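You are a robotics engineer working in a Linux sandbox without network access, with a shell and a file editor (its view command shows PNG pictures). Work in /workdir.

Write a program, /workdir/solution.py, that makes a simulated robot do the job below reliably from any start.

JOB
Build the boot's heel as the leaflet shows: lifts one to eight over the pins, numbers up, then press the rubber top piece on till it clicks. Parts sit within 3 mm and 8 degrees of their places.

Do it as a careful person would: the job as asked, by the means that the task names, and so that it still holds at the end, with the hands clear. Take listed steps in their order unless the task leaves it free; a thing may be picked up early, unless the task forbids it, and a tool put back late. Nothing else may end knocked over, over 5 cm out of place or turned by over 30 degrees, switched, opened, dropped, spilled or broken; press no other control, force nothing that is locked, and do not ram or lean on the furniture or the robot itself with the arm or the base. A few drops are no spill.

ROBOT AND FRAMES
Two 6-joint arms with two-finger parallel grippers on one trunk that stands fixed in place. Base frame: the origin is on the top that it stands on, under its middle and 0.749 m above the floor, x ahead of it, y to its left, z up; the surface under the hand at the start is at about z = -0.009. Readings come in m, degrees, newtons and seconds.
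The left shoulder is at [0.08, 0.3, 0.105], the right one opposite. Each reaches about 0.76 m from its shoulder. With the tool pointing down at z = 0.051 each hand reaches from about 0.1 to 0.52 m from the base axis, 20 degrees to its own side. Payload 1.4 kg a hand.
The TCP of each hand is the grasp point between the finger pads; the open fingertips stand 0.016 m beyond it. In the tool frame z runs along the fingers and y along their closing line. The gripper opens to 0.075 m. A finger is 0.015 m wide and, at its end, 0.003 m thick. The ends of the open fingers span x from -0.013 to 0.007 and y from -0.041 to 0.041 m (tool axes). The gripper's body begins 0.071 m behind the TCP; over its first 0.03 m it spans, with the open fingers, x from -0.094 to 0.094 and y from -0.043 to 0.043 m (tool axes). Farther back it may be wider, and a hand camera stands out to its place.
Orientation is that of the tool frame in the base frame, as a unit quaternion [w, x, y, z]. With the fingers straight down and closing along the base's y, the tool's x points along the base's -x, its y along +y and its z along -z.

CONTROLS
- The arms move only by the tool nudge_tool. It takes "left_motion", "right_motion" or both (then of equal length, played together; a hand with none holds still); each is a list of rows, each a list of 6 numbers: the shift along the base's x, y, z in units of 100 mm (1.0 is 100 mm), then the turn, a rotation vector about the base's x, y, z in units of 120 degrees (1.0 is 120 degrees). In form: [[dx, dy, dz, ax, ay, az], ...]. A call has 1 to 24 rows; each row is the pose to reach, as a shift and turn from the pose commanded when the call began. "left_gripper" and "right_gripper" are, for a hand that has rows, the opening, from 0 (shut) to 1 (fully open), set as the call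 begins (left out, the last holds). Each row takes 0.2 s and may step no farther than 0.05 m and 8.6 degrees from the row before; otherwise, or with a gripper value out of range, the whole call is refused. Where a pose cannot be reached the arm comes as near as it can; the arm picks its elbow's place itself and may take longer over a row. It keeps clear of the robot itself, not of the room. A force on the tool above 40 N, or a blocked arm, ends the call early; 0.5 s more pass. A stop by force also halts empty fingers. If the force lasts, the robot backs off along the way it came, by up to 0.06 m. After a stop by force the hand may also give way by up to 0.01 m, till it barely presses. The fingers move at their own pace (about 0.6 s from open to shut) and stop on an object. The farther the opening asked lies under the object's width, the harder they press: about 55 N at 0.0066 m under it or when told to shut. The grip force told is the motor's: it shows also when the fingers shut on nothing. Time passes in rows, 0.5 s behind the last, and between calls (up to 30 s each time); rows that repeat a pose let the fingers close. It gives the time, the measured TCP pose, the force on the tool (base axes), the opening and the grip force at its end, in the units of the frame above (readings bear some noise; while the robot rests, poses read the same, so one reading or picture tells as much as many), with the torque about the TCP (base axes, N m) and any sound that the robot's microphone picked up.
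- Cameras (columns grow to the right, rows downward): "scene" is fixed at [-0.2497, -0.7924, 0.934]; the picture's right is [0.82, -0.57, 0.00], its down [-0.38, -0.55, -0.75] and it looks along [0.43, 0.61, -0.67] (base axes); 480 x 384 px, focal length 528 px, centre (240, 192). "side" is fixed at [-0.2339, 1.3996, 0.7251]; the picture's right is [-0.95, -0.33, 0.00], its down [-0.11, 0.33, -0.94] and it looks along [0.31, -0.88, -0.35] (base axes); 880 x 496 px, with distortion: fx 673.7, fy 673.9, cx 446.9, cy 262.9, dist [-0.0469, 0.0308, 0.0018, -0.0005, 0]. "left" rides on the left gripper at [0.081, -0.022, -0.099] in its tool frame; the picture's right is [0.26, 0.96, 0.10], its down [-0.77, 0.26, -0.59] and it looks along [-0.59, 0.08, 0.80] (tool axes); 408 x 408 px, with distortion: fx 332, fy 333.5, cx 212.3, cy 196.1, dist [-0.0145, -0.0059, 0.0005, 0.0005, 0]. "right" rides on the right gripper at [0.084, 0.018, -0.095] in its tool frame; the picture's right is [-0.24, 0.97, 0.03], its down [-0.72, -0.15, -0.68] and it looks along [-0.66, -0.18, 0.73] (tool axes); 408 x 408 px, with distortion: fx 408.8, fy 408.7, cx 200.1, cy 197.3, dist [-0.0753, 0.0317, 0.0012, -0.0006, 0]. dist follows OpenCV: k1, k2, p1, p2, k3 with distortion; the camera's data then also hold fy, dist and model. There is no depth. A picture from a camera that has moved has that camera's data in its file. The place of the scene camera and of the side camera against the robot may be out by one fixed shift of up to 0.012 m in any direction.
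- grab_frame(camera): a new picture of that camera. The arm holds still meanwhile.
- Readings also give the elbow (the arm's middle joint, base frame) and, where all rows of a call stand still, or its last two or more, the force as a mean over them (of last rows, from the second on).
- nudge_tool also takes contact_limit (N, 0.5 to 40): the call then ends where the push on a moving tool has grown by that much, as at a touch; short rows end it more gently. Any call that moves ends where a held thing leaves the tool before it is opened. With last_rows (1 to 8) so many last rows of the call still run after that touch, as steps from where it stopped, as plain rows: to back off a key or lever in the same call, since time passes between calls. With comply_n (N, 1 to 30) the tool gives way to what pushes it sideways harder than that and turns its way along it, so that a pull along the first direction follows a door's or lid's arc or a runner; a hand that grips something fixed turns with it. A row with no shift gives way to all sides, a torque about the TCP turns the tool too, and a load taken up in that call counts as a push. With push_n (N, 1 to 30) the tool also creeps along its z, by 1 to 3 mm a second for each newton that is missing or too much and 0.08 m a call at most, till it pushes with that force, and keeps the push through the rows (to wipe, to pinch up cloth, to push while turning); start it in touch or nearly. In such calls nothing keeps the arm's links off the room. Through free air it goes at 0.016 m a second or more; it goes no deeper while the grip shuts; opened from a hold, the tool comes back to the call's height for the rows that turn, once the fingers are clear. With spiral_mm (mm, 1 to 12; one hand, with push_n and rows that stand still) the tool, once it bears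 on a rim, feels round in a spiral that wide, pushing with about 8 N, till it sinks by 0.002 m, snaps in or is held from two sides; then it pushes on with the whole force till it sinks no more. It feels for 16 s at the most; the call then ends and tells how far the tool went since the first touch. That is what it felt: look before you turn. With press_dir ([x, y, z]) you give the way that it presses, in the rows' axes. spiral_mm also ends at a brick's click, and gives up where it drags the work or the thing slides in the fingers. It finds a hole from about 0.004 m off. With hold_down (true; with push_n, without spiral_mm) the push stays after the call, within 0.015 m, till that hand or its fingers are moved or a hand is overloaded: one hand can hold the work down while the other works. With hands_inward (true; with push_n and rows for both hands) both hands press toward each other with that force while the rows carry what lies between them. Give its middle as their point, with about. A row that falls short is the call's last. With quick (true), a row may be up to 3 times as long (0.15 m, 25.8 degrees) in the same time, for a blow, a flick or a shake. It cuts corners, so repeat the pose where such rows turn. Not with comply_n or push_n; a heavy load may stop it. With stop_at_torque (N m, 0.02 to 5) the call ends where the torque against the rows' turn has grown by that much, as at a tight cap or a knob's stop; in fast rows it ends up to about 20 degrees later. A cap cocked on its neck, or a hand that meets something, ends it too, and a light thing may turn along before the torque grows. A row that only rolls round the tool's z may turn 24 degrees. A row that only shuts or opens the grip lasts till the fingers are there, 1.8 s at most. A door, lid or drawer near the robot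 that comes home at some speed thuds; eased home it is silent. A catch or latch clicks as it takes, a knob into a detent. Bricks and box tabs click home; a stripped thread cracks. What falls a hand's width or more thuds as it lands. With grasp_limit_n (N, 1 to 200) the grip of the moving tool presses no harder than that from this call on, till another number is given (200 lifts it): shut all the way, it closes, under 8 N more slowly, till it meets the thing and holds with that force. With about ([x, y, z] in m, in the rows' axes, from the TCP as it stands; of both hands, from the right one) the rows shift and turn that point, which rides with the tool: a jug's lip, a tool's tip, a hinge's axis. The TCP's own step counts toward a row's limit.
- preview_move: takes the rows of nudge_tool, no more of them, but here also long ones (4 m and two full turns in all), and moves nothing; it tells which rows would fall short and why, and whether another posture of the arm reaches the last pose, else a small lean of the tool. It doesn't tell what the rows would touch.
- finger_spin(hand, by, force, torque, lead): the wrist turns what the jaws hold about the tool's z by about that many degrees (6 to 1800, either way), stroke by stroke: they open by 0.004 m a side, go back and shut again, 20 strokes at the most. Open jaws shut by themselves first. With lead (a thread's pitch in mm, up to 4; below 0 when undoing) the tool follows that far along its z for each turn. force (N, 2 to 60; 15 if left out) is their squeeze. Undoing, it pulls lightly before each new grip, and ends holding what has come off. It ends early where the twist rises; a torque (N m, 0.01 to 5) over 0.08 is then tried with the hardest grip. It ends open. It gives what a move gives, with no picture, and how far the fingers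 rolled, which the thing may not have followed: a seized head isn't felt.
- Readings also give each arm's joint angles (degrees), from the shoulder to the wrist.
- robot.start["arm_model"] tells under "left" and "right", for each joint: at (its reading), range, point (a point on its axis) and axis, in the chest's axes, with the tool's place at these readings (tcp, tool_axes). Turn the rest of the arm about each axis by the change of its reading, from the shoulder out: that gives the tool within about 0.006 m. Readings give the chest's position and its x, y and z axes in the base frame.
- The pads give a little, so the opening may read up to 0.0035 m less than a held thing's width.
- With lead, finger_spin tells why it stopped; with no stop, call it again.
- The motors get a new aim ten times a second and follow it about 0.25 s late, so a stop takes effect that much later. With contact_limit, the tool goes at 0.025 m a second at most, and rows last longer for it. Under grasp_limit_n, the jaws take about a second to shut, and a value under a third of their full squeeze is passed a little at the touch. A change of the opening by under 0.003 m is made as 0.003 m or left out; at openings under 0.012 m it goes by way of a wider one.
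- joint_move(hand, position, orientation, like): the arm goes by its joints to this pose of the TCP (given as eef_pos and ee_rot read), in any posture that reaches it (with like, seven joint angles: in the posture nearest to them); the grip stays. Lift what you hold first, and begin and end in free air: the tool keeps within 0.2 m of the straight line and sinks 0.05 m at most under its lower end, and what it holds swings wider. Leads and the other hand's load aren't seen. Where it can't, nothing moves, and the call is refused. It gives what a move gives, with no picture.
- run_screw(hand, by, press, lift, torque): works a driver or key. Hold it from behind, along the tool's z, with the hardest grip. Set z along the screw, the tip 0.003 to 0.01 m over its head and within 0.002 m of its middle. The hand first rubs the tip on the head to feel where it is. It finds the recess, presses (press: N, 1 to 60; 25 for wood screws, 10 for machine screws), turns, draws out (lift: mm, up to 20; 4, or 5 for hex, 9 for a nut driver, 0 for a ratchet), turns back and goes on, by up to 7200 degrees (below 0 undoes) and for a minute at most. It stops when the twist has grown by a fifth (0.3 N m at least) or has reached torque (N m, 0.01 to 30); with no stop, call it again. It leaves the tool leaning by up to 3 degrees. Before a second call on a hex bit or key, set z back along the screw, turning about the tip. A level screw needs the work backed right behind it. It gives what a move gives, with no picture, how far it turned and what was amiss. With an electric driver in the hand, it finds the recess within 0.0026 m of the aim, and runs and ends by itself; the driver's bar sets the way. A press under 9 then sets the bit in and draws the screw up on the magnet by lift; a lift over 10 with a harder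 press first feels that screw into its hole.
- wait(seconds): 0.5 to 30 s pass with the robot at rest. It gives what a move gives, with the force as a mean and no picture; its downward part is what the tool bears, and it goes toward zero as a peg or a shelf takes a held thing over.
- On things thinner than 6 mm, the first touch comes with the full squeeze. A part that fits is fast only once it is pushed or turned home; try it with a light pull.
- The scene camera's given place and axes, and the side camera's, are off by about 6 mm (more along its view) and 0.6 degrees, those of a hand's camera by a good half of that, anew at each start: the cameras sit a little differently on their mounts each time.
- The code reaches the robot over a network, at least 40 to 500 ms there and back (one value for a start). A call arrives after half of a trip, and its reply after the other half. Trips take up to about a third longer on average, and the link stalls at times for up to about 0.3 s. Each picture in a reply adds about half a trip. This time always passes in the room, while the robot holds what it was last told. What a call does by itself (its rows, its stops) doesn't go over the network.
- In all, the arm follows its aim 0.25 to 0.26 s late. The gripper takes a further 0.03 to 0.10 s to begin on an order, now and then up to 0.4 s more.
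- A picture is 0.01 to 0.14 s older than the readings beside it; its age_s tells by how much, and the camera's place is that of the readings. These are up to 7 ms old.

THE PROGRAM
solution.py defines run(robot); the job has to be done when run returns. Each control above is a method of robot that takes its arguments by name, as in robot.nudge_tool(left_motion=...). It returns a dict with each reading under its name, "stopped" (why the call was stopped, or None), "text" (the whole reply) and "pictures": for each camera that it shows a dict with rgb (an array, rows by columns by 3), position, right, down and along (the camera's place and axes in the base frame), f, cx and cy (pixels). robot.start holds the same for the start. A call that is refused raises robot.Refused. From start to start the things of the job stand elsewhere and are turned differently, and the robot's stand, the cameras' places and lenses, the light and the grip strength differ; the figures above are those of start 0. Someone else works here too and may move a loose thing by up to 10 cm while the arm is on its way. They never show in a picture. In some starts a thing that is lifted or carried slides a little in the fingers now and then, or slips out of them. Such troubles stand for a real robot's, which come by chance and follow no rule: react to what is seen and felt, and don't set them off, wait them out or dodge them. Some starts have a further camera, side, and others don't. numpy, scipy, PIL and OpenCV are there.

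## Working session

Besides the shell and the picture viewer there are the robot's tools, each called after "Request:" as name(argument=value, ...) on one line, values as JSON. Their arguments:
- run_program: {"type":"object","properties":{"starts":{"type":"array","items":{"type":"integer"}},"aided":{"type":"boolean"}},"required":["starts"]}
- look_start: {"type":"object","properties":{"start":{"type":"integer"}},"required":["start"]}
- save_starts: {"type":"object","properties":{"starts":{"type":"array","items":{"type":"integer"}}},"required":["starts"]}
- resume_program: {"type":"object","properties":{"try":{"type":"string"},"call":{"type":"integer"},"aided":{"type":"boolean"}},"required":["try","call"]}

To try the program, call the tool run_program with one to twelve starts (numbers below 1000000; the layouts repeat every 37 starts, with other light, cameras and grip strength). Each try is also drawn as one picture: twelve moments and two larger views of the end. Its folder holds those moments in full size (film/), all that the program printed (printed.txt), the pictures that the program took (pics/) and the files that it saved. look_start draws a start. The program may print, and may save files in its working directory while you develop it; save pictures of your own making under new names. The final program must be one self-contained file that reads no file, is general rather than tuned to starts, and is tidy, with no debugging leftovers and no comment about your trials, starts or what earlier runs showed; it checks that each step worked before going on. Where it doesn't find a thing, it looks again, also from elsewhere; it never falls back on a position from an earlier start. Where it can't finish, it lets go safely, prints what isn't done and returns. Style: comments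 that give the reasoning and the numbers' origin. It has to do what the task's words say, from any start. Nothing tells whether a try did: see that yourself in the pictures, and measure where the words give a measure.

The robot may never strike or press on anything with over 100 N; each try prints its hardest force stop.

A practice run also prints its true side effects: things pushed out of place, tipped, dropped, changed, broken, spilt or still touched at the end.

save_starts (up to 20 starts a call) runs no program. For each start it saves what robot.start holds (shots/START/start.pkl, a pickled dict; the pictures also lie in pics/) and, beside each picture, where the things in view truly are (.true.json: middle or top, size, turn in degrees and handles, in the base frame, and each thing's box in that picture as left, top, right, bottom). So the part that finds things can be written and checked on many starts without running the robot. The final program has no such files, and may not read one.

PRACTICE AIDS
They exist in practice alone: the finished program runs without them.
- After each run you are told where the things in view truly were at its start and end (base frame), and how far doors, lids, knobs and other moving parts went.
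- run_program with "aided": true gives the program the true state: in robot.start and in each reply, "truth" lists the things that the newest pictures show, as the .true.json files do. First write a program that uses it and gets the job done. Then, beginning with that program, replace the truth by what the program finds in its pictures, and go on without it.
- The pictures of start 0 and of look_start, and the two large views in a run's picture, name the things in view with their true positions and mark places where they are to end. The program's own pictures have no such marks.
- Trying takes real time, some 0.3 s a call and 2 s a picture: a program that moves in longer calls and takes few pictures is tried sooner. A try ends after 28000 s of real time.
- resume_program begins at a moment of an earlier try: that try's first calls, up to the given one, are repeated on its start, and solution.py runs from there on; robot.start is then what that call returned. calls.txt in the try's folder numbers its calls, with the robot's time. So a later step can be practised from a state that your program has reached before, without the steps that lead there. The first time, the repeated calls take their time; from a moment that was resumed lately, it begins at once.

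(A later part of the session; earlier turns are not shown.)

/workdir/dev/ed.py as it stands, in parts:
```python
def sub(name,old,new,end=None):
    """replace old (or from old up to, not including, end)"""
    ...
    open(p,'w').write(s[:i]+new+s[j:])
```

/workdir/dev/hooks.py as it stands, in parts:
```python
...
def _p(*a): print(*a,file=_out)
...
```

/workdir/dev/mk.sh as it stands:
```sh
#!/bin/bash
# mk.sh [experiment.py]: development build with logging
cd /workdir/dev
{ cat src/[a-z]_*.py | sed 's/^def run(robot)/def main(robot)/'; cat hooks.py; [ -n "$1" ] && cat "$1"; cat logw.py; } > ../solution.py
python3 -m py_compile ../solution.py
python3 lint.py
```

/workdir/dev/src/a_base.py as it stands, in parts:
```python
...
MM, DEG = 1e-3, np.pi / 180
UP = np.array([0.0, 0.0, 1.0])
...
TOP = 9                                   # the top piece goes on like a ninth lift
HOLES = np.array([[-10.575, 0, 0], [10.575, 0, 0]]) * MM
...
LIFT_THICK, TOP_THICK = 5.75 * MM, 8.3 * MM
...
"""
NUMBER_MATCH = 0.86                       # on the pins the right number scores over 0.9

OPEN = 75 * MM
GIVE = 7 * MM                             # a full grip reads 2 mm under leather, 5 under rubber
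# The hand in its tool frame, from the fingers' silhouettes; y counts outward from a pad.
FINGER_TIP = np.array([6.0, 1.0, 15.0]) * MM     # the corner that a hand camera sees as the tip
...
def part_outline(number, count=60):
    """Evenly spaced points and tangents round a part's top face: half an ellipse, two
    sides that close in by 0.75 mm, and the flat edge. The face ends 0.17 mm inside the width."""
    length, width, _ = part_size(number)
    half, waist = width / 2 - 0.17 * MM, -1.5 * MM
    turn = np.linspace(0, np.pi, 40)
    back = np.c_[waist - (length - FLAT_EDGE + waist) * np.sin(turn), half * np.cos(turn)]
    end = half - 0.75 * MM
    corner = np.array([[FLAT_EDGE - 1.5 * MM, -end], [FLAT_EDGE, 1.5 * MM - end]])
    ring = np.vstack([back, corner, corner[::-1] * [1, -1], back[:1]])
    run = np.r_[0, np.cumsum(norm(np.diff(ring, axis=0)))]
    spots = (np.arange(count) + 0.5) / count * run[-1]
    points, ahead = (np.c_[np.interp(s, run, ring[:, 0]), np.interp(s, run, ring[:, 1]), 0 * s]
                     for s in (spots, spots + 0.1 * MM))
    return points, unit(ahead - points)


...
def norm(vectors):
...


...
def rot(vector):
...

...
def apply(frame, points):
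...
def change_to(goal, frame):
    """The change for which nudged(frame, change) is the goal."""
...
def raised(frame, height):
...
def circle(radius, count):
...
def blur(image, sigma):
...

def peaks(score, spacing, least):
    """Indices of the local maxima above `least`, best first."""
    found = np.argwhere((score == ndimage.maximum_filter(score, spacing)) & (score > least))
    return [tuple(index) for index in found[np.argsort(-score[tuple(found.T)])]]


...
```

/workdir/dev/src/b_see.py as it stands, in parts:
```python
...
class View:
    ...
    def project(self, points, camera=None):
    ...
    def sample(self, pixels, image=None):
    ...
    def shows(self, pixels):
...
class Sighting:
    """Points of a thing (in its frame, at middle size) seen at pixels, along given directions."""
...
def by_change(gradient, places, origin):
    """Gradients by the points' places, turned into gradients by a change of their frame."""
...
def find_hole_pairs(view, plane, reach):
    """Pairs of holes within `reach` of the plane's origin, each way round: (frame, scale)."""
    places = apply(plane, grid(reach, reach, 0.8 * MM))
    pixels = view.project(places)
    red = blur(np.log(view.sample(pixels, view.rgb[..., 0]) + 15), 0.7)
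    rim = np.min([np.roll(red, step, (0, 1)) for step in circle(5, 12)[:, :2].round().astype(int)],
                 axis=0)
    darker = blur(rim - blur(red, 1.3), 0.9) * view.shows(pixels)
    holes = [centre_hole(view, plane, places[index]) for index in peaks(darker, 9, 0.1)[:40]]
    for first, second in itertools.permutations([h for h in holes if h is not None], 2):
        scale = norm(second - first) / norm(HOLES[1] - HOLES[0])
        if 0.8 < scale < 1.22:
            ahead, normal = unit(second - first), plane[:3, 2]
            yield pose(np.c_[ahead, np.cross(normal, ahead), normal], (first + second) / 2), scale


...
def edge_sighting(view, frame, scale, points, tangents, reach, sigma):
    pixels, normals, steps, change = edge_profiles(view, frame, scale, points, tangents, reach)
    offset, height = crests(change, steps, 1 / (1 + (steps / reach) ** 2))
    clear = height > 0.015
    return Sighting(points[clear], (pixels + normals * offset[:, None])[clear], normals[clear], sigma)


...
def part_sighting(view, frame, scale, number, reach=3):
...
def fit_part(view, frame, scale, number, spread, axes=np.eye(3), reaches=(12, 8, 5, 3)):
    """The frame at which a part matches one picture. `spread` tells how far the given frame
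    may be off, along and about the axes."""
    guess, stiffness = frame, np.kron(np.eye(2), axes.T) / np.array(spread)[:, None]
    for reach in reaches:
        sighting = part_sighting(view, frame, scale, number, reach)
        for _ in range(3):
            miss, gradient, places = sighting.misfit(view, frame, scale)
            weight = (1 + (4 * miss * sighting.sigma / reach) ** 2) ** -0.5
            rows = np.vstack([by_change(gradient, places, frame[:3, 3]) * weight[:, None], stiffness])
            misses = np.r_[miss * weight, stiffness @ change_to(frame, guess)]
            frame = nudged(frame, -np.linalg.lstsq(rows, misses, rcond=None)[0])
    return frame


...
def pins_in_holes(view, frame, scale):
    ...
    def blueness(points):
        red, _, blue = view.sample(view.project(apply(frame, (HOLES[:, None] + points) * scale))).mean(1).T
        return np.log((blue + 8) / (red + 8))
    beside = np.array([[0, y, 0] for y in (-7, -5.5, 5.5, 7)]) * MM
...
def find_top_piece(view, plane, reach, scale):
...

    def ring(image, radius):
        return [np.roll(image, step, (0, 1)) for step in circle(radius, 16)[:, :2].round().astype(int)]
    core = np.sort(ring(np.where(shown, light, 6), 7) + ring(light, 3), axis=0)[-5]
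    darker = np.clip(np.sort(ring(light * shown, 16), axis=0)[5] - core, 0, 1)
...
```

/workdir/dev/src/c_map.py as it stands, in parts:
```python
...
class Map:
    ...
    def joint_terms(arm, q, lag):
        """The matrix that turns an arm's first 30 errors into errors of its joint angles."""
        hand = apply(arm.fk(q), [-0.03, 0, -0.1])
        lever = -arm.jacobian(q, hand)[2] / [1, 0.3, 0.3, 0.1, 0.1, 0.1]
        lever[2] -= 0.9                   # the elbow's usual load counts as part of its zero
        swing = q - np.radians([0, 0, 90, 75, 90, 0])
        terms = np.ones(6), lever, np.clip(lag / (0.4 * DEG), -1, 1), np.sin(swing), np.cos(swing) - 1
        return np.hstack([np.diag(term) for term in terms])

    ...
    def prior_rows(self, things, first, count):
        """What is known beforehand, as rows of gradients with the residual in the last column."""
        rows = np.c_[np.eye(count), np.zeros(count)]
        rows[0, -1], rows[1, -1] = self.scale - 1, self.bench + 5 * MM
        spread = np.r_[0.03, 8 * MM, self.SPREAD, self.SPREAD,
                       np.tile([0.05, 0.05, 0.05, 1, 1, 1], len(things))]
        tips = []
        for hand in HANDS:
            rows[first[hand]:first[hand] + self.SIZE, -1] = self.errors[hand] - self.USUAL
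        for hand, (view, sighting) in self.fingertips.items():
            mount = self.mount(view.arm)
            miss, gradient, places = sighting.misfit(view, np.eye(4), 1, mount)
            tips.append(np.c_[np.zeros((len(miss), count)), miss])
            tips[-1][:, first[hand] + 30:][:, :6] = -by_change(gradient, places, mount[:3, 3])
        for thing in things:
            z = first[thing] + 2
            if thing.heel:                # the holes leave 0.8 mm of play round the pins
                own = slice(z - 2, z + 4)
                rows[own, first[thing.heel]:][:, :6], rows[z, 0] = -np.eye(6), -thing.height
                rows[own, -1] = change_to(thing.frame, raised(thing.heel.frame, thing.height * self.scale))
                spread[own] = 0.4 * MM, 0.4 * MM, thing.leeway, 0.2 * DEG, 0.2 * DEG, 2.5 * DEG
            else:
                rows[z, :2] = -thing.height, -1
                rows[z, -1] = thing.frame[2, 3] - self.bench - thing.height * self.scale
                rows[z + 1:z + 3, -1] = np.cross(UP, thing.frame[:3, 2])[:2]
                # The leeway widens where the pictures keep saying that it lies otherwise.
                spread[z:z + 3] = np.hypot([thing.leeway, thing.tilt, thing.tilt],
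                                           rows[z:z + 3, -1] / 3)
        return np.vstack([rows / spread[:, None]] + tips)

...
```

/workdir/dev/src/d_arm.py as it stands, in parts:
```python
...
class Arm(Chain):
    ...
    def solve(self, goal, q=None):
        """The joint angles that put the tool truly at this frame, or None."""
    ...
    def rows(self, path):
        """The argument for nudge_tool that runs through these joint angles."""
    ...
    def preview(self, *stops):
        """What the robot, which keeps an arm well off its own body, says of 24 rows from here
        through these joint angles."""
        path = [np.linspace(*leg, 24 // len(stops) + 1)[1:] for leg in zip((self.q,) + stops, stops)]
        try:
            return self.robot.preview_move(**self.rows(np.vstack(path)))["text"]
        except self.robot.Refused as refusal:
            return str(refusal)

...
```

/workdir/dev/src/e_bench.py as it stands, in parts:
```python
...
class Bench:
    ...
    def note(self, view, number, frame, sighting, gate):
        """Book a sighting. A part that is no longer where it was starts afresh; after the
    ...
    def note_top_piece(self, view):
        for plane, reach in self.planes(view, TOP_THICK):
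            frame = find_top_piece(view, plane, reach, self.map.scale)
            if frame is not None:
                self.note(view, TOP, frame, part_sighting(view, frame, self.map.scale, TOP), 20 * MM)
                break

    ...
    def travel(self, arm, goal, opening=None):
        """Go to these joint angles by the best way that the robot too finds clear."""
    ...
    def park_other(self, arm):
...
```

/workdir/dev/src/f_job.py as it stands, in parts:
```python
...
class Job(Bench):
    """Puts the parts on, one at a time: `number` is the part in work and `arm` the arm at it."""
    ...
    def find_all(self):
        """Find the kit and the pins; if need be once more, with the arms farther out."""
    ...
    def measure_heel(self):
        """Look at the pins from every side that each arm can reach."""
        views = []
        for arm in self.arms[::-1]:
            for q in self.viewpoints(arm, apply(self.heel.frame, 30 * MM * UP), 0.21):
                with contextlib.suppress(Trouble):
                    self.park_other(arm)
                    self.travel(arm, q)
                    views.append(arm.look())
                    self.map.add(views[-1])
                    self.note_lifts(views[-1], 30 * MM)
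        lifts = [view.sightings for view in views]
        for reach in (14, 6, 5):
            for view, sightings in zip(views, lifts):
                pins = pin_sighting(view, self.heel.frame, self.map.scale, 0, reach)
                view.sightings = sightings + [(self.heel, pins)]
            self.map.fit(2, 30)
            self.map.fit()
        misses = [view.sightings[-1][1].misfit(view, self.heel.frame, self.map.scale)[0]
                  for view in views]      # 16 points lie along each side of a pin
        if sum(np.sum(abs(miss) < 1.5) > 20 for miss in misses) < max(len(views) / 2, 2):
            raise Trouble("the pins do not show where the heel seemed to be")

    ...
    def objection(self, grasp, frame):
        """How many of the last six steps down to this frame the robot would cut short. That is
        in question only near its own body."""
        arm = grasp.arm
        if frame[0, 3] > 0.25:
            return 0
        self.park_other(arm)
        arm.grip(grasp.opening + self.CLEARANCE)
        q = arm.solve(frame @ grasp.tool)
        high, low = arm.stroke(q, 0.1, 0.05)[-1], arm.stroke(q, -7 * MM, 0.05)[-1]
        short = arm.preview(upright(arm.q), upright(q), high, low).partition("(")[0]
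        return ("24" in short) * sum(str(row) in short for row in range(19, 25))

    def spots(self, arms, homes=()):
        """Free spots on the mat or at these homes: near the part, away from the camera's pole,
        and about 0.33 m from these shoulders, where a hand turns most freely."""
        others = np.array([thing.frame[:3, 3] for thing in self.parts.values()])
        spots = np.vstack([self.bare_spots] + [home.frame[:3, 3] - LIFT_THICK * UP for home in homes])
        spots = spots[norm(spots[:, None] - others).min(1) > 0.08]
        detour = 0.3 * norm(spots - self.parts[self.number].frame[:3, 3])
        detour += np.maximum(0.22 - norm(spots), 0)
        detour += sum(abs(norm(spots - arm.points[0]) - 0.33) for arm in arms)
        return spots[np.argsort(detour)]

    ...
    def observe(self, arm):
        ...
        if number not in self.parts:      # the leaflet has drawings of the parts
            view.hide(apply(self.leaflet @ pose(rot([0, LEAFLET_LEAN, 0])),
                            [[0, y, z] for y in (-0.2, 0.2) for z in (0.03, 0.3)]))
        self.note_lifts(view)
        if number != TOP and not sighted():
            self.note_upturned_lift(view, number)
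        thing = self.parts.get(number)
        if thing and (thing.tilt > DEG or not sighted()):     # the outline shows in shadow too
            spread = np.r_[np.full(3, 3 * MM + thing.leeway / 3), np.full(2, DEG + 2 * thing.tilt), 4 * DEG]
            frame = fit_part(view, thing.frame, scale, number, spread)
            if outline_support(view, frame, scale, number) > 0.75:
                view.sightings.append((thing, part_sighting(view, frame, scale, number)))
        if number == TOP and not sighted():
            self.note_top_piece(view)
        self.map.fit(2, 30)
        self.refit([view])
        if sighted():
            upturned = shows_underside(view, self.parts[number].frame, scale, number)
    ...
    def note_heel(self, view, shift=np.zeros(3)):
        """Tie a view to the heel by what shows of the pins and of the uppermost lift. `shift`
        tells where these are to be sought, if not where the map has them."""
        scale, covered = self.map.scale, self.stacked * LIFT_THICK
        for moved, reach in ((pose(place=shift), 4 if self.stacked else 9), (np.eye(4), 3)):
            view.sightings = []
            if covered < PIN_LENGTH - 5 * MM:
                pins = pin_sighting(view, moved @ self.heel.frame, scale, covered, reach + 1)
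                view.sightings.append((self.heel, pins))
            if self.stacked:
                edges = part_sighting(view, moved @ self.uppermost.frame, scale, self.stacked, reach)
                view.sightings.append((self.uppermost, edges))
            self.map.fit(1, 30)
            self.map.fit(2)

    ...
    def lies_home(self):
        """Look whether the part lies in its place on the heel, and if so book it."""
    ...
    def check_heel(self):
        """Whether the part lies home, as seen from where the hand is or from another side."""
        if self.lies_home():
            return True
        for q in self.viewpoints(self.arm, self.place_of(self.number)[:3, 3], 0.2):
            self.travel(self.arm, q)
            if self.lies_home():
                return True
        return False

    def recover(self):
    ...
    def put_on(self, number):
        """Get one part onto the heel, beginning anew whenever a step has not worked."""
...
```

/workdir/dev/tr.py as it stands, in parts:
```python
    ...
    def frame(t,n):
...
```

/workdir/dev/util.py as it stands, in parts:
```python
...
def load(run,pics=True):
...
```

```bash
cd /workdir && ls runs/031_start140 runs/031_start140/* | head -40; ls shots/3 shots/3/pics; python3 -c "
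import json
d=json.load(open('shots/3/pics/'+[f for f in __import__('os').listdir('shots/3/pics') if 'scene.true' in f][0]))
for t in (d if isinstance(d,list) else d.get('things',d)): print(t)
" | cut -c1-260
```

```text
runs/031_start140/calls.txt
runs/031_start140/film.png
runs/031_start140/log.pkl
runs/031_start140/printed.txt
runs/031_start140/solution.py
runs/031_start140/state.pkl
runs/031_start140/state0.pkl
runs/031_start140/trace.txt

runs/031_start140:
calls.txt
film
film.png
log.pkl
pics
printed.txt
solution.py
state.pkl
state0.pkl
trace.txt

runs/031_start140/film:
00_0s.png
01_41s.png
02_104s.png
03_155s.png
04_218s.png
05_309s.png
06_482s.png
07_665s.png
08_825s.png
09_967s.png
10_1191s.png
11_1339s.png

runs/031_start140/pics:
000_left.json
000_left.png
000_right.json
000_right.png
shots/3:
pics
start.pkl

shots/3/pics:
000_left.json
000_left.png
000_left.true.json
000_right.json
000_right.png
000_right.true.json
000_scene.json
000_scene.png
000_scene.true.json
000_side.json
000_side.png
000_side.true.json
{'name': 'heel lift', 'centre': [0.251, -0.217, 0.014], 'size': [0.058, 0.056, 0.006], 'yaw': -85.0, 'tilt': 0, 'foot_top_z': [0.011, 0.017], 'box': [295, 147, 318, 164]}
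{'name': 'heel lift', 'centre': [0.411, 0.201, 0.014], 'size': [0.056, 0.054, 0.006], 'yaw': 70.0, 'tilt': 0, 'foot_top_z': [0.011, 0.017], 'box': [135, 205, 158, 224]}
{'name': 'heel lift', 'centre': [0.341, 0.314, 0.014], 'size': [0.055, 0.052, 0.006], 'yaw': 58.0, 'tilt': 0, 'foot_top_z': [0.011, 0.017], 'box': [117, 247, 144, 269]}
{'name': 'heel lift', 'centre': [0.34, -0.131, 0.014], 'size': [0.053, 0.05, 0.006], 'yaw': -90.0, 'tilt': 0, 'foot_top_z': [0.011, 0.017], 'box': [250, 148, 272, 164]}
{'name': 'heel lift', 'centre': [0.321, 0.232, 0.014], 'size': [0.051, 0.047, 0.006], 'yaw': -88.0, 'tilt': 0, 'foot_top_z': [0.011, 0.017], 'box': [154, 227, 174, 249]}
{'name': 'heel lift', 'centre': [0.343, -0.22, 0.014], 'size': [0.05, 0.045, 0.006], 'yaw': -98.0, 'tilt': 0, 'foot_top_z': [0.011, 0.017], 'box': [270, 134, 290, 147]}
{'name': 'heel lift', 'centre': [0.251, -0.134, 0.014], 'size': [0.048, 0.043, 0.006], 'yaw': -85.0, 'tilt': 0, 'foot_top_z': [0.011, 0.017], 'box': [277, 163, 297, 179]}
{'name': 'heel lift', 'centre': [0.437, 0.289, 0.014], 'size': [0.046, 0.041, 0.006], 'yaw': 73.0, 'tilt': 0, 'foot_top_z': [0.011, 0.017], 'box': [103, 220, 124, 238]}
{'name': 'rubber top piece', 'centre': [0.277, 0.515, 0.0], 'size': [0.045, 0.039, 0.009], 'yaw': 4.0, 'tilt': 0, 'foot_top_z': [-0.005, 0.004], 'box': [57, 327, 83, 353]}
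{'name': 'ribbed board', 'centre': [0.382, 0.259, 0.003], 'size': [0.178, 0.177, 0.016], 'yaw': -106.0, 'tilt': 0, 'foot_top_z': [-0.005, 0.011], 'box': [90, 204, 178, 282]}
{'name': 'ribbed board', 'centre': [0.298, -0.179, 0.003], 'size': [0.178, 0.177, 0.016], 'yaw': -89.0, 'tilt': 0, 'foot_top_z': [-0.005, 0.011], 'box': [244, 130, 327, 193]}
{'name': 'heel leaflet', 'centre': [0.639, 0.112, 0.123], 'size': [0.403, 0.185, 0.255], 'yaw': -79.0, 'tilt': 0, 'foot_top_z': [-0.005, 0.25], 'box': [18, 37, 190, 213]}
{'name': 'sealed cement tin', 'centre': [0.649, 0.509, 0.059], 'size': [0.111, 0.111, 0.127], 'yaw': -9.0, 'tilt': 0, 'foot_top_z': [-0.005, 0.122], 'box': [0, 217, 8, 248]}
{'name': 'sneaker', 'centre': [0.722, -0.255, 0.044], 'size': [0.258, 0.096, 0.098], 'yaw': 47.0, 'tilt': 0, 'foot_top_z': [-0.005, 0.093], 'box': [161, 61, 234, 99]}
```

```bash
cd /workdir/dev && awk 'length>100 {print FILENAME": "FNR": "length}' src/*.py; cat ed.py logw.py lint.py; cat sum.py
```

```text
src/b_see.py: 273: 102
src/b_see.py: 312: 102
src/b_see.py: 334: 102
src/b_see.py: 345: 107
src/b_see.py: 366: 104
src/b_see.py: 433: 103
src/c_map.py: 46: 102
src/c_map.py: 113: 107
src/d_arm.py: 74: 101
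src/e_bench.py: 151: 101
src/f_job.py: 150: 102
src/f_job.py: 232: 108
src/f_job.py: 364: 101
def sub(name,old,new,end=None):
    """replace old (or from old up to, not including, end)"""
    p=f'/workdir/dev/src/{name}.py'; s=open(p).read()
    assert s.count(old)==1,(s.count(old),old)
    i=s.index(old); j=i+len(old) if end is None else (len(s) if end=='' else s.index(end,i+1))
    open(p,'w').write(s[:i]+new+s[j:])

import pickle as _pk, time as _tm
class Logged:
    def __init__(s, robot):
        s._r=robot; s.start=robot.start; s.Refused=robot.Refused; s.log=[('start',{},s._strip(robot.start))]
    def _strip(s,r):
        r=dict(r); r['pictures']={c:{k:v for k,v in p.items() if k!='rgb'} for c,p in r.get('pictures',{}).items()}; return r
    def __getattr__(s,n):
        f=getattr(s._r,n)
        def g(**k):
            try: r=f(**k)
            except s.Refused as e:
                s.log.append((n,k,'refused: '+str(e))); raise
            s.log.append((n,k,s._strip(r))); return r
        return g
    def note(s,*a): s.log.append(('note',a,None))
    def save(s): _pk.dump(s.log,open('log.pkl','wb'))
def run(robot):
    r=Logged(robot)
    try: main(r)
    finally: r.save(); _dump()
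import dis,builtins,types,glob,re
src=''.join(open(f).read() for f in sorted(glob.glob('/workdir/dev/src/[a-z]_*.py')))
g={}; code=compile(src,'s','exec'); exec(code,g)
def walk(c):
    for i in dis.get_instructions(c):
        if i.opname=='LOAD_GLOBAL' and i.argval not in g and not hasattr(builtins,i.argval): print('UNDEFINED',i.argval,'in',c.co_name)
    for k in c.co_consts:
        if isinstance(k,types.CodeType): walk(k)
walk(code)
for a in set(re.findall(r'\b(?:self|arm|job|view)\.(\w+)',src)):
    if not re.search(r'def %s\(|\.%s\b[^=\n(]*[^=!<>]= |^    %s\b.* = |for self\.%s'%(a,a,a,a),src,re.M): print('ATTR?',a)
for n in set(re.findall(r'def (\w+)\(',src))|{k for k in g if k.isupper()}:
    if len(re.findall(r'\b%s\b'%n,src))<2 and not n.startswith('__'): print('UNUSED',n)
"""one line per part"""
import sys,glob,re
for d in sorted(glob.glob('/workdir/runs/%s_start*'%sys.argv[1]),key=lambda d:int(d.split('start')[1])):
    out=''
    try: L=open(d+'/trace.txt').read().split('\n')
    except OSError: continue
    for l in L:
        w=l.split()
        if not w: continue
        if l[0]!=' ': out+=' | %s%s%s/%s%s '%(w[0],w[1][0].upper(),w[2],w[3],('r' if 'REST' in l else '')+'U'*('UPTURNED' in l))
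        elif w[0]=='threaded': out+='T' if w[1]=='True' else 'x'
        elif w[0]=='PRESS': out+='s' if 'spiral' in l else 'P'
        elif 'heard' in l: out+='<%s %s>'%(l.split("heard: ")[1].split("'")[0],l.split()[-1][:-1])
        elif w[0]=='!!': out+='!(%s)'%' '.join(w[2:]).replace('after ','').replace('stopped in row ','')[-60:]
        elif w[0]=='preview': out+='~'
        elif w[0]=='refused': out+='^'
        elif w[0]=='search': out+='?'+w[-1]
        elif w[1]=='home' and w[2]=='False': out+='[nohome %s]'%w[0]
        elif w[1]=='number' and float(w[3])<0.87: out+='[n%s %s]'%(w[3],w[0])
    print(d.split('start')[1],re.sub(r'([~^])\1{2,}',lambda m:m.group(1)+str(len(m.group(0))),out))
```

```bash
cd /workdir && python3 - <<'E'
import json,glob,collections
c=collections.Counter(); tl=collections.Counter()
for f in glob.glob('shots/*/pics/*.true.json'):
    d=json.load(open(f))
    for t in (d if isinstance(d,list) else d.get('things',d)):
        c[t['name']]+=1
        if t.get('tilt',0): tl[(t['name'],t['tilt'])]+=1
print(c); print(tl)
d=json.load(open('shots/3/pics/000_scene.true.json'))
print(type(d), d.keys() if isinstance(d,dict) else '')
E
cat runs/031_start140/printed.txt | cut -c1-300 | head -30
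```

```text
Counter({'heel lift': 1440, 'ribbed board': 360, 'rubber top piece': 180, 'heel leaflet': 160, 'sealed cement tin': 156, 'sneaker': 148})
Counter()
<class 'dict'> dict_keys(['time_s', 'things'])
Part 3: its holes do not find the pins.
Part 5: it lies otherwise than before.
The heel is built: eight lifts, and the top piece has clicked home.
```

```bash
cd /workdir && grep -v "threaded\|number" runs/031_start140/trace.txt | cut -c1-150 | awk '!/heel \[/' | head -60; cat dev/calls.py dev/mv.py | head -60
```

```text
  pins [65, 64, 31, 34, 66, 66] parts [1, 2, 3, 4, 5, 6, 7, 8, 9] scale 1.019
1 left 90 24 build at [479 193  23] tilt 0   t 148 cpu 10
  v36 held [-0.8  0.2 -0.8] [0 0 0] sup 0.87 w 57.0 d 6.4  F [ 0  0 -3]
  v41 home True
2 right 0 0 build at [ 189 -325   23] tilt 0  REST [160   0   0] t 238 cpu 17
  v44 held [ 0.7 -0.1 -0.1] [0 0 0] sup 0.88 w 52.4 d 8.5  F [-1  0 -3]
2 left 180 6 build at [161   0   5] tilt 0  REST [320 480   0] t 299 cpu 25
  v48 held [-0.   0.2 -0.5] [0 1 0] sup 0.91 w 52.4 d 5.9  F [ 0  0 -3]
2 left 180 -18 build at [319 478   5] tilt 0   t 352 cpu 29
  v52 held [ 0.5  0.1 -0.3] [0 1 0] sup 0.92 w 52.4 d 5.7  F [ 2 -1 -3]
  v53 held [ 0.4  0.1 -0.4] [0 1 0] sup 0.82 w 52.4 d 5.8  F [-2  2 -3]
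  v56 home True
3 right 180 24 build at [ 267 -358   23] tilt 0   t 399 cpu 33
  v59 held [ 3.   1.2 -1.5] [0 1 0] sup 0.81 w 50.2 d 8.5  F [ 0  1 -2]
  !! thread its holes do not find the pins (after v90)
3 right -90 -24 build at [ 271 -351   23] tilt 0   t 721 cpu 43
  v94 held [ 0.4 -0.1 -1.3] [0 0 0] sup 0.95 w 54.0 d 6.7  F [ 1  1 -3]
  v100 home True
4 left 180 0 build at [377 225  23] tilt 0  REST [320 480   0] t 789 cpu 51
  v103 held [-1.1  0.2 -1. ] [0 1 0] sup 0.87 w 48.3 d 9.5  F [-1  1 -3]
4 left 0 24 build at [319 481   4] tilt 0   t 848 cpu 54
  v107 held [ 1.  0. -1.] [0 1 0] sup 0.89 w 48.3 d 5.9  F [ 1  0 -3]
  v111 home True
5 right -90 -24 build at [ 302 -287   23] tilt 0   t 898 cpu 58
  !! take it lies otherwise than before (after v112)
5 right 180 30 build at [ 292 -272   23] tilt 1   t 923 cpu 60
  v115 held [-0.7 -0.1 -0.4] [0 0 0] sup 0.88 w 46.4 d 9.0  F [ 1 -2 -3]
  v120 home True
6 left 180 6 build at [411 152  23] tilt 0  REST [320 480   0] t 983 cpu 69
  v123 held [ 0.3  0.  -1.4] [0 0 0] sup 0.87 w 44.1 d 9.7  F [ 0  0 -2]
6 left 0 24 build at [320 479   5] tilt 0   t 1034 cpu 72
  v127 held [-0.1 -0.1 -0.5] [0 1 0] sup 0.91 w 44.1 d 5.9  F [ 0 -1 -4]
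  v133 home True
7 right -90 -24 build at [ 218 -251   23] tilt 0   t 1132 cpu 77
  v136 held [ 0.1  0.  -0.2] [ 0 -1  0] sup 0.91 w 47.1 d 5.6  F [ 2  0 -3]
  v140 home True
8 left 0 24 build at [438 262  23] tilt 0   t 1189 cpu 80
  v143 held [-0.7  0.1 -1.1] [0 0 0] sup 0.87 w 39.9 d 9.7  F [ 0  0 -3]
  preview left hand would fall short: row 16 (row 16: joint 4 at its end (1 is at the shoulder); short by 0.009 m and 1.0 degrees; another posture of 
  v147 home True
9 left 0 24 build at [394 427  10] tilt 0   t 1256 cpu 84
  v150 held [-0.4  0.  -0.4] [0 0 0] sup 0.65 w 34.2 d 8.4  F [ 0  1 -3]
  v151 held [-0.4  0.  -0.4] [0 0 0] sup 0.65 w 34.2 d 8.5  F [-3  3 -5]
   ['heard: snap'] t 1322.7 F [ 1  1 17]
  PRESS (8, 16, 24) {} [-1.1  0.3 -1.1] True
  v155 home True
"""calls.py RUN v0 v1: the calls between two views"""
from st import *
run=sys.argv[1]; log=load('/workdir/runs/'+run,False); gi=[i for i,(n,a,r) in enumerate(log) if n=='grab_frame']+[len(log)]
for i in range(gi[int(sys.argv[2])]+1,gi[int(sys.argv[3])]):
    n,a,r=log[i]
    if n=='grab_frame': print('--view'); continue
    if not isinstance(r,dict): print(n,r); continue
    h='left' if 'left_motion' in a or a.get('hand')=='left' else 'right'
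    extra=[l for l in r['text'].split('\n') if not re.match(r'(left|right|chest|time_s)',l)]
    if n=='preview_move': print(i,n,r['text'][:200]); continue
    print(i,h[0],len(a.get(h+'_motion',[])),(np.array(r[h+'_eef_pos'])/MM).round(),'w',round(r[h+'_width']/MM),np.round(r[h+'_wrist_force']),np.round(r[h+'_joint angles'])[[0,1,3,4,5,6]].astype(int),*extra)
"""when things other than the part in work moved (aided runs)"""
from st import *
for run in sys.argv[1:]:
    log=load('/workdir/runs/'+run,False); k=-1; last=[]
    for i,(n,a,r) in enumerate(log):
        if n=='grab_frame': k+=1
        if not isinstance(r,dict) or 'truth' not in r or n not in('start','grab_frame'): continue
        t=r['truth']; t=t['things'] if isinstance(t,dict) else t
        for x in t:
            if x['name'] in('heel lift','rubber top piece'): continue
            c=np.array(x['centre']); m=[l for l in last if l[0]==x['name'] and norm(l[1]-c)<0.13]
            if not m: last.append([x['name'],c,x['yaw'],k]); continue
            m=m[0]
            if norm(m[1]-c)>0.0018: print(run,x['name'],'v%d->v%d'%(m[3],k),'call',i,(c-m[1])/MM,x['yaw']-m[2],c); m[1]=c; m[2]=x['yaw']
            m[3]=k
```

```bash
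cd /workdir/dev && python3 - <<'E'
from ed import sub
sub('a_base','NUMBER_MATCH = 0.86                       # on the pins the right number scores over 0.9',
 'NUMBER_MATCH = 0.86                       # between the pins the right number scores 0.88 or more')
sub('b_see','''    clear = height > 0.015
    return Sighting(points[clear], (pixels + normals * offset[:, None])[clear], normals[clear], sigma)
''','''    pixels, clear = pixels + normals * offset[:, None], height > EDGE_CONTRAST
    return Sighting(points[clear], pixels[clear], normals[clear], sigma)
''')
sub('b_see','''            rows = np.vstack([by_change(gradient, places, frame[:3, 3]) * weight[:, None], stiffness])
''','''            rows = np.r_[by_change(gradient, places, frame[:3, 3]) * weight[:, None], stiffness]
''')
sub('b_see','''    clear = height > 0.015
    sighting = Sighting(points[clear], (pixels + normals * offset[:, None])[clear], normals[clear], 1)
''','''    pixels, clear = pixels + normals * offset[:, None], height > EDGE_CONTRAST
    sighting = Sighting(points[clear], pixels[clear], normals[clear], 1)
''')
sub('a_base','\nOPEN = 75 * MM\n','EDGE_CONTRAST = 0.015                     # a fainter change of colour per pixel may be mere grain\n\nOPEN = 75 * MM\n')
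sub('b_see','''        red, _, blue = view.sample(view.project(apply(frame, (HOLES[:, None] + points) * scale))).mean(1).T
''','''        pixels = view.project(apply(frame, (HOLES[:, None] + points) * scale))
        red, _, blue = view.sample(pixels).mean(1).T
''')
sub('b_see','''    def ring(image, radius):
        return [np.roll(image, step, (0, 1)) for step in circle(radius, 16)[:, :2].round().astype(int)]
''','''XXX''')
sub('b_see','''+ 15)

XXX''','''+ 15)
''')
sub('b_see','''    rim = np.min([np.roll(red, step, (0, 1)) for step in circle(5, 12)[:, :2].round().astype(int)],
                 axis=0)
    darker = blur(rim - blur(red, 1.3), 0.9) * view.shows(pixels)
''','''    darker = blur(np.min(ring(red, 5, 12), 0) - blur(red, 1.3), 0.9) * view.shows(pixels)
''')
sub('a_base','''def peaks(score''','''def ring(image, radius, count=16):
    """For each pixel, the values of `count` pixels on a circle round it."""
    steps = circle(radius, count)[:, :2].round().astype(int)
    return [np.roll(image, step, (0, 1)) for step in steps]


def peaks(score''')
sub('a_base','''    ring = np.vstack([back, corner, corner[::-1] * [1, -1], back[:1]])
    run = np.r_[0, np.cumsum(norm(np.diff(ring, axis=0)))]
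    spots = (np.arange(count) + 0.5) / count * run[-1]
    points, ahead = (np.c_[np.interp(s, run, ring[:, 0]), np.interp(s, run, ring[:, 1]), 0 * s]
''','''    loop = np.vstack([back, corner, corner[::-1] * [1, -1], back[:1]])
    arc = np.r_[0, np.cumsum(norm(np.diff(loop, axis=0)))]
    spots = (np.arange(count) + 0.5) / count * arc[-1]
    points, ahead = (np.c_[np.interp(s, arc, loop[:, 0]), np.interp(s, arc, loop[:, 1]), 0 * s]
''')
sub('c_map','''        terms = np.ones(6), lever, np.clip(lag / (0.4 * DEG), -1, 1), np.sin(swing), np.cos(swing) - 1
''','''        backlash = np.clip(lag / (0.4 * DEG), -1, 1)      # the way that each joint last moved
        terms = np.ones(6), lever, backlash, np.sin(swing), np.cos(swing) - 1
''')
sub('c_map','''                own = slice(z - 2, z + 4)
''','''                own, seat = slice(z - 2, z + 4), raised(thing.heel.frame, thing.height * self.scale)
''')
sub('c_map','change_to(thing.frame, raised(thing.heel.frame, thing.height * self.scale))','change_to(thing.frame, seat)')
sub('d_arm','''        path = [np.linspace(*leg, 24 // len(stops) + 1)[1:] for leg in zip((self.q,) + stops, stops)]
        try:
            return self.robot.preview_move(**self.rows(np.vstack(path)))["text"]
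''','''        legs = zip((self.q,) + stops, stops)
        path = np.vstack([np.linspace(*leg, 24 // len(stops) + 1)[1:] for leg in legs])
        try:
            return self.robot.preview_move(**self.rows(path))["text"]
''')
sub('e_bench','''                self.note(view, TOP, frame, part_sighting(view, frame, self.map.scale, TOP), 20 * MM)
''','''                edges = part_sighting(view, frame, self.map.scale, TOP)
                self.note(view, TOP, frame, edges, 20 * MM)
''')
sub('f_job','''        spots = np.vstack([self.bare_spots] + [home.frame[:3, 3] - LIFT_THICK * UP for home in homes])
''','''        ribs = [home.frame[:3, 3] - LIFT_THICK * UP for home in homes]
        spots = np.vstack([self.bare_spots] + ribs)
''')
sub('f_job','''            spread = np.r_[np.full(3, 3 * MM + thing.leeway / 3), np.full(2, DEG + 2 * thing.tilt), 4 * DEG]
''','''            spread = [3 * MM + thing.leeway / 3] * 3 + [DEG + 2 * thing.tilt] * 2 + [4 * DEG]
''')
sub('f_job','''                edges = part_sighting(view, moved @ self.uppermost.frame, scale, self.stacked, reach)
                view.sightings.append((self.uppermost, edges))
''','''                edges = part_sighting(view, moved @ lift.frame, scale, self.stacked, reach)
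                view.sightings.append((lift, edges))
''')
sub('f_job','''        scale, covered = self.map.scale, self.stacked * LIFT_THICK
''','''        scale, lift, covered = self.map.scale, self.uppermost, self.stacked * LIFT_THICK
''')
sub('f_job','''        q = arm.solve(frame @ grasp.tool)
        high, low''','''        high, low''')
sub('f_job','''        arm = grasp.arm
        if frame[0, 3] > 0.25:
            return 0
''','''        arm, q = grasp.arm, grasp.arm.solve(frame @ grasp.tool)
        if frame[0, 3] > 0.25 or q is None:
            return 0
''')
sub('f_job','''            self.travel(self.arm, q)
            if self.lies_home():
                return True
        return False
''','''            with contextlib.suppress(Trouble):
                self.travel(self.arm, q)
                if self.lies_home():
                    return True
        return False
''')
E
./mk.sh; awk 'length>100 {print FILENAME": "FNR": "length}' src/*.py; diff -r src src_old5 | grep -c '^[<>]'; sed -n '/^def find_top_piece/,$p' src/b_see.py | head -14; sed -n 56,62p src/a_base.py
```

```text
src/b_see.py: 365: 104
75
def find_top_piece(view, plane, reach, scale):
    """The frame of the black part if it lies in about this plane, else None."""
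    places = apply(plane, grid(reach, reach, 2 * MM))
    pixels = view.project(places - UP * TOP_THICK / 2)
    shown, rgb = view.shows(pixels), view.sample(pixels, view.colours())
    light, colour = np.log(rgb.max(-1) + 15), np.ptp(rgb, axis=-1) / (rgb.max(-1) + 15)
    core = np.sort(ring(np.where(shown, light, 6), 7) + ring(light, 3), axis=0)[-5]
    darker = np.clip(np.sort(ring(light * shown, 16), axis=0)[5] - core, 0, 1)
    # Rubber is grey and lies on something coloured, unlike brown lifts or the leaflet's drawings.
    darker *= np.mean(ring(colour, 16), 0) > np.mean(ring(colour, 5), 0) + 0.08
    best = 0.86, None
    for index in peaks(blur(darker, 1.5), 15, 0.2)[:3]:
        for yaw in np.arange(0, 360, 45) * DEG:
            frame = fit_part(view, flat_pose(places[index], yaw), scale, TOP,
+########+ +########. .+#####++. ......#+.. .+######+. ..+####+.. .+###+.... .+#####+..
.+++++++++ .......... ...++++... .......... ...++++... ....++.... ..+++..... ....++....
"""
NUMBER_MATCH = 0.86                       # between the pins the right number scores 0.88 or more
EDGE_CONTRAST = 0.015                     # a fainter change of colour per pixel may be mere grain

OPEN = 75 * MM
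```

```bash
cd /workdir/dev && python3 - <<'E'
from ed import sub
sub('b_see','''        columns, rows = (half + (points @ rot(UP * yaw).T)[:, :2] / [step, -step]).round().astype(int).T
''','''        turned = (points @ rot(UP * yaw).T)[:, :2]
        columns, rows = (half + turned / [step, -step]).round().astype(int).T
''')
E
cat > xflip.py <<'E'

_force={1,2,9}
_su=shows_underside
def shows_underside(v,f,s,n):
    r=_su(v,f,s,n)
    if _sys._getframe(1).f_code.co_name=='observe': _p('  v%d'%v.index,'underside',n,r)
    return True if n in _force else r
_ld=Job.lay_down
def _lay(self,tool,drop=0):
    if (tool@self.held)[2,2]<0.5: _force.discard(self.number); _p('  TIP')
    _ld(self,tool,drop)
Job.lay_down=_lay
class Done(Exception): pass
_pl=Job.plan
def _plan(self):
    if self.number==TOP and not self.parts[TOP].upturned: raise Done()
    return _pl(self)
Job.plan=_plan
def main(robot):
    job=Job(robot); job.find_all()
    for n in (1,2,9):
        job.parts[n].upturned=True
        try: job.put_on(n)
        except (Done,Trouble) as e: print(n,repr(e))
    job.park_other(None)
E
./mk.sh xflip.py
```

```text
(no output)
```

Request:
run_program(starts=[0,3,9,17], aided=true)

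```text
start 0: the program ran to its end; ended at 947 s after 413 calls; force stops 0; side effects: none; picture: runs/032_start0/film.png
truly, at the start (base frame, m): heel lift middle [0.218, -0.31, 0.011], turned 93.0 degrees; heel lift middle [0.338, 0.285, 0.011], turned 59.0 degrees; heel lift middle [0.321, -0.249, 0.011], turned -119.0 degrees; heel lift middle [0.303, 0.211, 0.011], turned 60.0 degrees; heel lift middle [0.378, 0.176, 0.011], turned 69.0 degrees; heel lift middle [0.293, -0.335, 0.011], turned -110.0 degrees; heel lift middle [0.411, 0.256, 0.011], turned 55.0 degrees; heel lift middle [0.234, -0.238, 0.011], turned 54.0 degrees; rubber top piece middle [0.153, 0.173, -0.004], turned 57.0 degrees; ribbed board middle [0.362, 0.234, 0.0], turned -111.0 degrees; ribbed board middle [0.265, -0.286, 0.0], turned -103.0 degrees; sneaker middle [0.55, -0.458, 0.038], turned 57.0 degrees; heel leaflet middle [0.568, -0.099, 0.122], turned -113.0 degrees; sealed cement tin middle [0.795, 0.199, 0.058], turned 54.0 degrees
truly, at the end (base frame, m): heel lift middle [0.312, 0.033, 0.116], turned -101.0 degrees; heel lift middle [0.312, 0.033, 0.121], turned -102.0 degrees; heel lift middle [0.321, -0.249, 0.011], turned -119.0 degrees; heel lift middle [0.303, 0.211, 0.011], turned 60.0 degrees; heel lift middle [0.378, 0.176, 0.011], turned 69.0 degrees; heel lift middle [0.293, -0.335, 0.011], turned -110.0 degrees; heel lift middle [0.411, 0.256, 0.011], turned 55.0 degrees; heel lift middle [0.234, -0.238, 0.011], turned 54.0 degrees; rubber top piece middle [0.183, 0.496, -0.004], turned -54.0 degrees; sneaker middle [0.55, -0.458, 0.038], turned 57.0 degrees
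9 Done()

start 3: the program ran to its end; ended at 983 s after 458 calls; force stops 0; side effects: none; picture: runs/032_start3/film.png
truly, at the start (base frame, m): heel lift middle [0.251, -0.217, 0.014], turned -85.0 degrees; heel lift middle [0.411, 0.201, 0.014], turned 70.0 degrees; heel lift middle [0.341, 0.314, 0.014], turned 58.0 degrees; heel lift middle [0.34, -0.131, 0.014], turned -90.0 degrees; heel lift middle [0.321, 0.232, 0.014], turned -88.0 degrees; heel lift middle [0.343, -0.22, 0.014], turned -98.0 degrees; heel lift middle [0.251, -0.134, 0.014], turned -85.0 degrees; heel lift middle [0.437, 0.289, 0.014], turned 73.0 degrees; rubber top piece middle [0.277, 0.515, 0.0], turned 4.0 degrees; ribbed board middle [0.382, 0.259, 0.003], turned -106.0 degrees; ribbed board middle [0.298, -0.179, 0.003], turned -89.0 degrees; heel leaflet middle [0.639, 0.112, 0.123], turned -79.0 degrees; sealed cement tin middle [0.649, 0.509, 0.059], turned -9.0 degrees; sneaker middle [0.722, -0.255, 0.044], turned 47.0 degrees
truly, at the end (base frame, m): heel lift middle [0.303, 0.105, 0.124], turned -79.0 degrees; heel lift middle [0.303, 0.104, 0.129], turned -78.0 degrees; heel lift middle [0.34, 0.312, 0.014], turned 58.0 degrees; heel lift middle [0.34, -0.131, 0.014], turned -90.0 degrees; heel lift middle [0.321, 0.23, 0.014], turned -88.0 degrees; heel lift middle [0.343, -0.22, 0.014], turned -98.0 degrees; heel lift middle [0.251, -0.134, 0.014], turned -85.0 degrees; heel lift middle [0.436, 0.287, 0.014], turned 73.0 degrees; rubber top piece middle [0.048, 0.545, 0.0], turned -123.0 degrees
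9 Done()

start 9: the program ran to its end; ended at 474 s after 211 calls; force stops 0; side effects: none; picture: runs/032_start9/film.png
truly, at the start (base frame, m): heel lift middle [0.234, 0.139, 0.011], turned 106.0 degrees; heel lift middle [0.294, -0.323, 0.011], turned -87.0 degrees; heel lift middle [0.195, -0.39, 0.011], turned 64.0 degrees; heel lift middle [0.147, 0.21, 0.011], turned 94.0 degrees; heel lift middle [0.157, 0.123, 0.011], turned -77.0 degrees; heel lift middle [0.272, -0.406, 0.011], turned -81.0 degrees; heel lift middle [0.227, 0.221, 0.011], turned -81.0 degrees; heel lift middle [0.206, -0.321, 0.011], turned 85.0 degrees; rubber top piece middle [0.199, 0.426, -0.004], turned 91.0 degrees; ribbed board middle [0.242, -0.366, 0.0], turned -99.0 degrees; ribbed board middle [0.191, 0.172, 0.0], turned -82.0 degrees; sealed cement tin middle [0.689, 0.384, 0.056], turned -12.0 degrees; sneaker middle [0.714, -0.439, 0.039], turned 107.0 degrees; heel leaflet middle [0.67, -0.038, 0.126], turned -74.0 degrees
truly, at the end (base frame, m): heel lift middle [0.317, 0.004, 0.115], turned -82.0 degrees; heel lift middle [0.294, -0.334, 0.011], turned 122.0 degrees; heel lift middle [0.191, -0.392, 0.011], turned 63.0 degrees; heel lift middle [0.147, 0.21, 0.011], turned 94.0 degrees; heel lift middle [0.157, 0.123, 0.011], turned -77.0 degrees; heel lift middle [0.269, -0.409, 0.011], turned -81.0 degrees; heel lift middle [0.227, 0.221, 0.011], turned -81.0 degrees; heel lift middle [0.203, -0.323, 0.011], turned 85.0 degrees; rubber top piece middle [0.199, 0.426, -0.004], turned 91.0 degrees; ribbed board middle [0.238, -0.368, 0.0], turned -100.0 degrees
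2 Trouble('no arm can bring it to the heel')
9 Trouble('no arm can bring it to the heel')

start 17: the program ran to its end; ended at 935 s after 484 calls; force stops 0; side effects: none; picture: runs/032_start17/film.png
truly, at the start (base frame, m): heel lift middle [0.283, 0.258, 0.016], turned -77.0 degrees; heel lift middle [0.377, 0.179, 0.016], turned 79.0 degrees; heel lift middle [0.355, -0.21, 0.016], turned -59.0 degrees; heel lift middle [0.425, -0.25, 0.016], turned 50.0 degrees; heel lift middle [0.302, 0.164, 0.016], turned -105.0 degrees; heel lift middle [0.468, -0.161, 0.016], turned -106.0 degrees; heel lift middle [0.393, -0.136, 0.016], turned 69.0 degrees; heel lift middle [0.368, 0.27, 0.016], turned -85.0 degrees; rubber top piece middle [0.115, 0.19, 0.001], turned 36.0 degrees; ribbed board middle [0.334, 0.216, 0.005], turned -78.0 degrees; ribbed board middle [0.415, -0.189, 0.005], turned -112.0 degrees; sealed cement tin middle [0.645, 0.267, 0.057], turned 10.0 degrees; sneaker middle [0.641, -0.427, 0.046], turned 77.0 degrees; heel leaflet middle [0.647, -0.023, 0.126], turned -84.0 degrees
truly, at the end (base frame, m): heel lift middle [0.278, 0.015, 0.125], turned -87.0 degrees; heel lift middle [0.278, 0.014, 0.131], turned -87.0 degrees; heel lift middle [0.355, -0.21, 0.016], turned -59.0 degrees; heel lift middle [0.425, -0.25, 0.016], turned 50.0 degrees; heel lift middle [0.302, 0.164, 0.016], turned -105.0 degrees; heel lift middle [0.468, -0.161, 0.016], turned -106.0 degrees; heel lift middle [0.393, -0.136, 0.016], turned 69.0 degrees; heel lift middle [0.368, 0.27, 0.016], turned -85.0 degrees; rubber top piece middle [0.185, 0.481, 0.001], turned -169.0 degrees
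9 Done()
```

```bash
cd /workdir/dev && python3 sum.py 032; grep -v "preview\|refused" ../runs/032_start9/trace.txt | cut -c1-130 | head -60; grep underside ../runs/032_start{0,3,17}/trace.txt | awk '{printf "%s:%s ", $4, substr($5,1,1)} END {print ""}'
```

```text
  pins [65, 66, 33, 33, 63, 64] parts [1, 2, 3, 4, 5, 6, 7, 8, 9] scale 0.983
1 left 180 42 turn at [235 147  22] tilt 0 UPTURNED REST [360 200  35] t 132 cpu 31
  v34 underside 1 False
  v35 underside 1 False
  v36 held [-0.  -1.4 -1.1] [0 0 0] sup 0.88 w 50.8 d 9.0  F [ 0 -1 -4]
  TIP
  v37 underside 1 True
  v38 underside 1 True
  v39 underside 1 True
  search -> v39
1 left 180 42 turn at [358 233   3] tilt 0 UPTURNED REST [360 400  35] t 212 cpu 95
  v40 underside 1 True
  v41 underside 1 True
  v42 held [ 0.2 -0.7 -0.7] [0 1 0] sup 0.87 w 50.5 d 5.6  F [ 1  0 -3]
  TIP
  v43 underside 1 False
  v44 underside 1 False
  v45 underside 1 False
  search -> v45
1 left 0 18 build at [367 365   3] tilt 1   t 301 cpu 100
  v46 underside 1 False
  v47 underside 1 False
  v48 held [ 0.8  0.1 -0.8] [0 1 0] sup 0.96 w 51.9 d 5.6  F [ 1  1 -3]
  v49 held [ 0.9  0.1 -0.8] [0 0 0] sup 0.95 w 51.9 d 5.6 heel [ 0.   2.7 82. ] [0 0 1] F [-4  4 -5]
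  v50 held [ 0.8  0.1 -0.8] [0 0 0] sup 0.96 w 51.9 d 5.6 heel [-0.9 -0.7 61.5] [0 0 0] F [ 5 -4  4]
  v51 held [ 0.8  0.1 -0.8] [0 0 0] sup 0.93 w 51.9 d 5.6 heel [-0.2 -0.  59.8] [0 0 0] F [ 4 -5  3]
  v52 held [ 0.9  0.1 -0.8] [0 0 0] sup 0.92 w 51.9 d 5.6 heel [ 0.8 -0.1 42.1] [0 0 0] F [ 4 -4  3]
  threaded True -12.9
  v53 number 1 0.94 [0.5 0.1]
  v53 home True
2 right 180 0 build at [ 309 -322   22] tilt 0 UPTURNED REST [ 309 -322   16] t 362 cpu 147
  v54 underside 2 False
  v55 underside 2 False
  v56 held [-0.7 -0.  -0.9] [ 1  0 -1] sup 0.81 w 50.0 d 9.0  F [ 1 -1 -4]
  v57 underside 2 False
  !! plan no arm can bring it to the heel (after v57)
  !! plan no arm can bring it to the heel (after v57)
1:F 1:F 1:T 1:T 1:T 1:T 1:T 1:F 1:F 1:F 1:F 1:F 2:F 2:F 2:F 2:F 2:F 2:T 2:T 2:T 2:T 2:T 2:F 2:F 2:F 2:F 2:F 9:F 9:F 9:F 9:F 9:F 9:T 9:T 9:T 9:T 9:T 9:F 9:F 9:F 1:F 1:F 1:T 1:T 1:T 1:T 1:T 1:T 1:T 1:T 1:F 1:F 1:F 1:F 1:F 2:F 2:F 2:F 2:F 2:F 2:T 2:T 2:T 2:T 2:T 2:F 2:F 2:F 2:F 2:F 9:F 9:F 9:F 9:F 9:F 9:T 9:T 9:T 9:T 9:T 9:F 9:F 9:F 1:F 1:F 1:T 1:T 1:T 1:T 1:T 1:F 1:F 1:F 1:F 1:F 2:F 2:F 2:T 2:T 2:T 2:T 2:T 2:F 2:F 2:F 2:F 2:F 2:F 2:F 2:F 9:F 9:F 9:F 9:F 9:F 9:T 9:T 9:T 9:T 9:T 9:F 9:F 9:F Traceback (most recent call last):
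  File "/workdir/dev/sum.py", line 18, in <module>
    elif w[1]=='home' and w[2]=='False': out+='[nohome %s]'%w[0]
         ~^^^
IndexError: list index out of range
```

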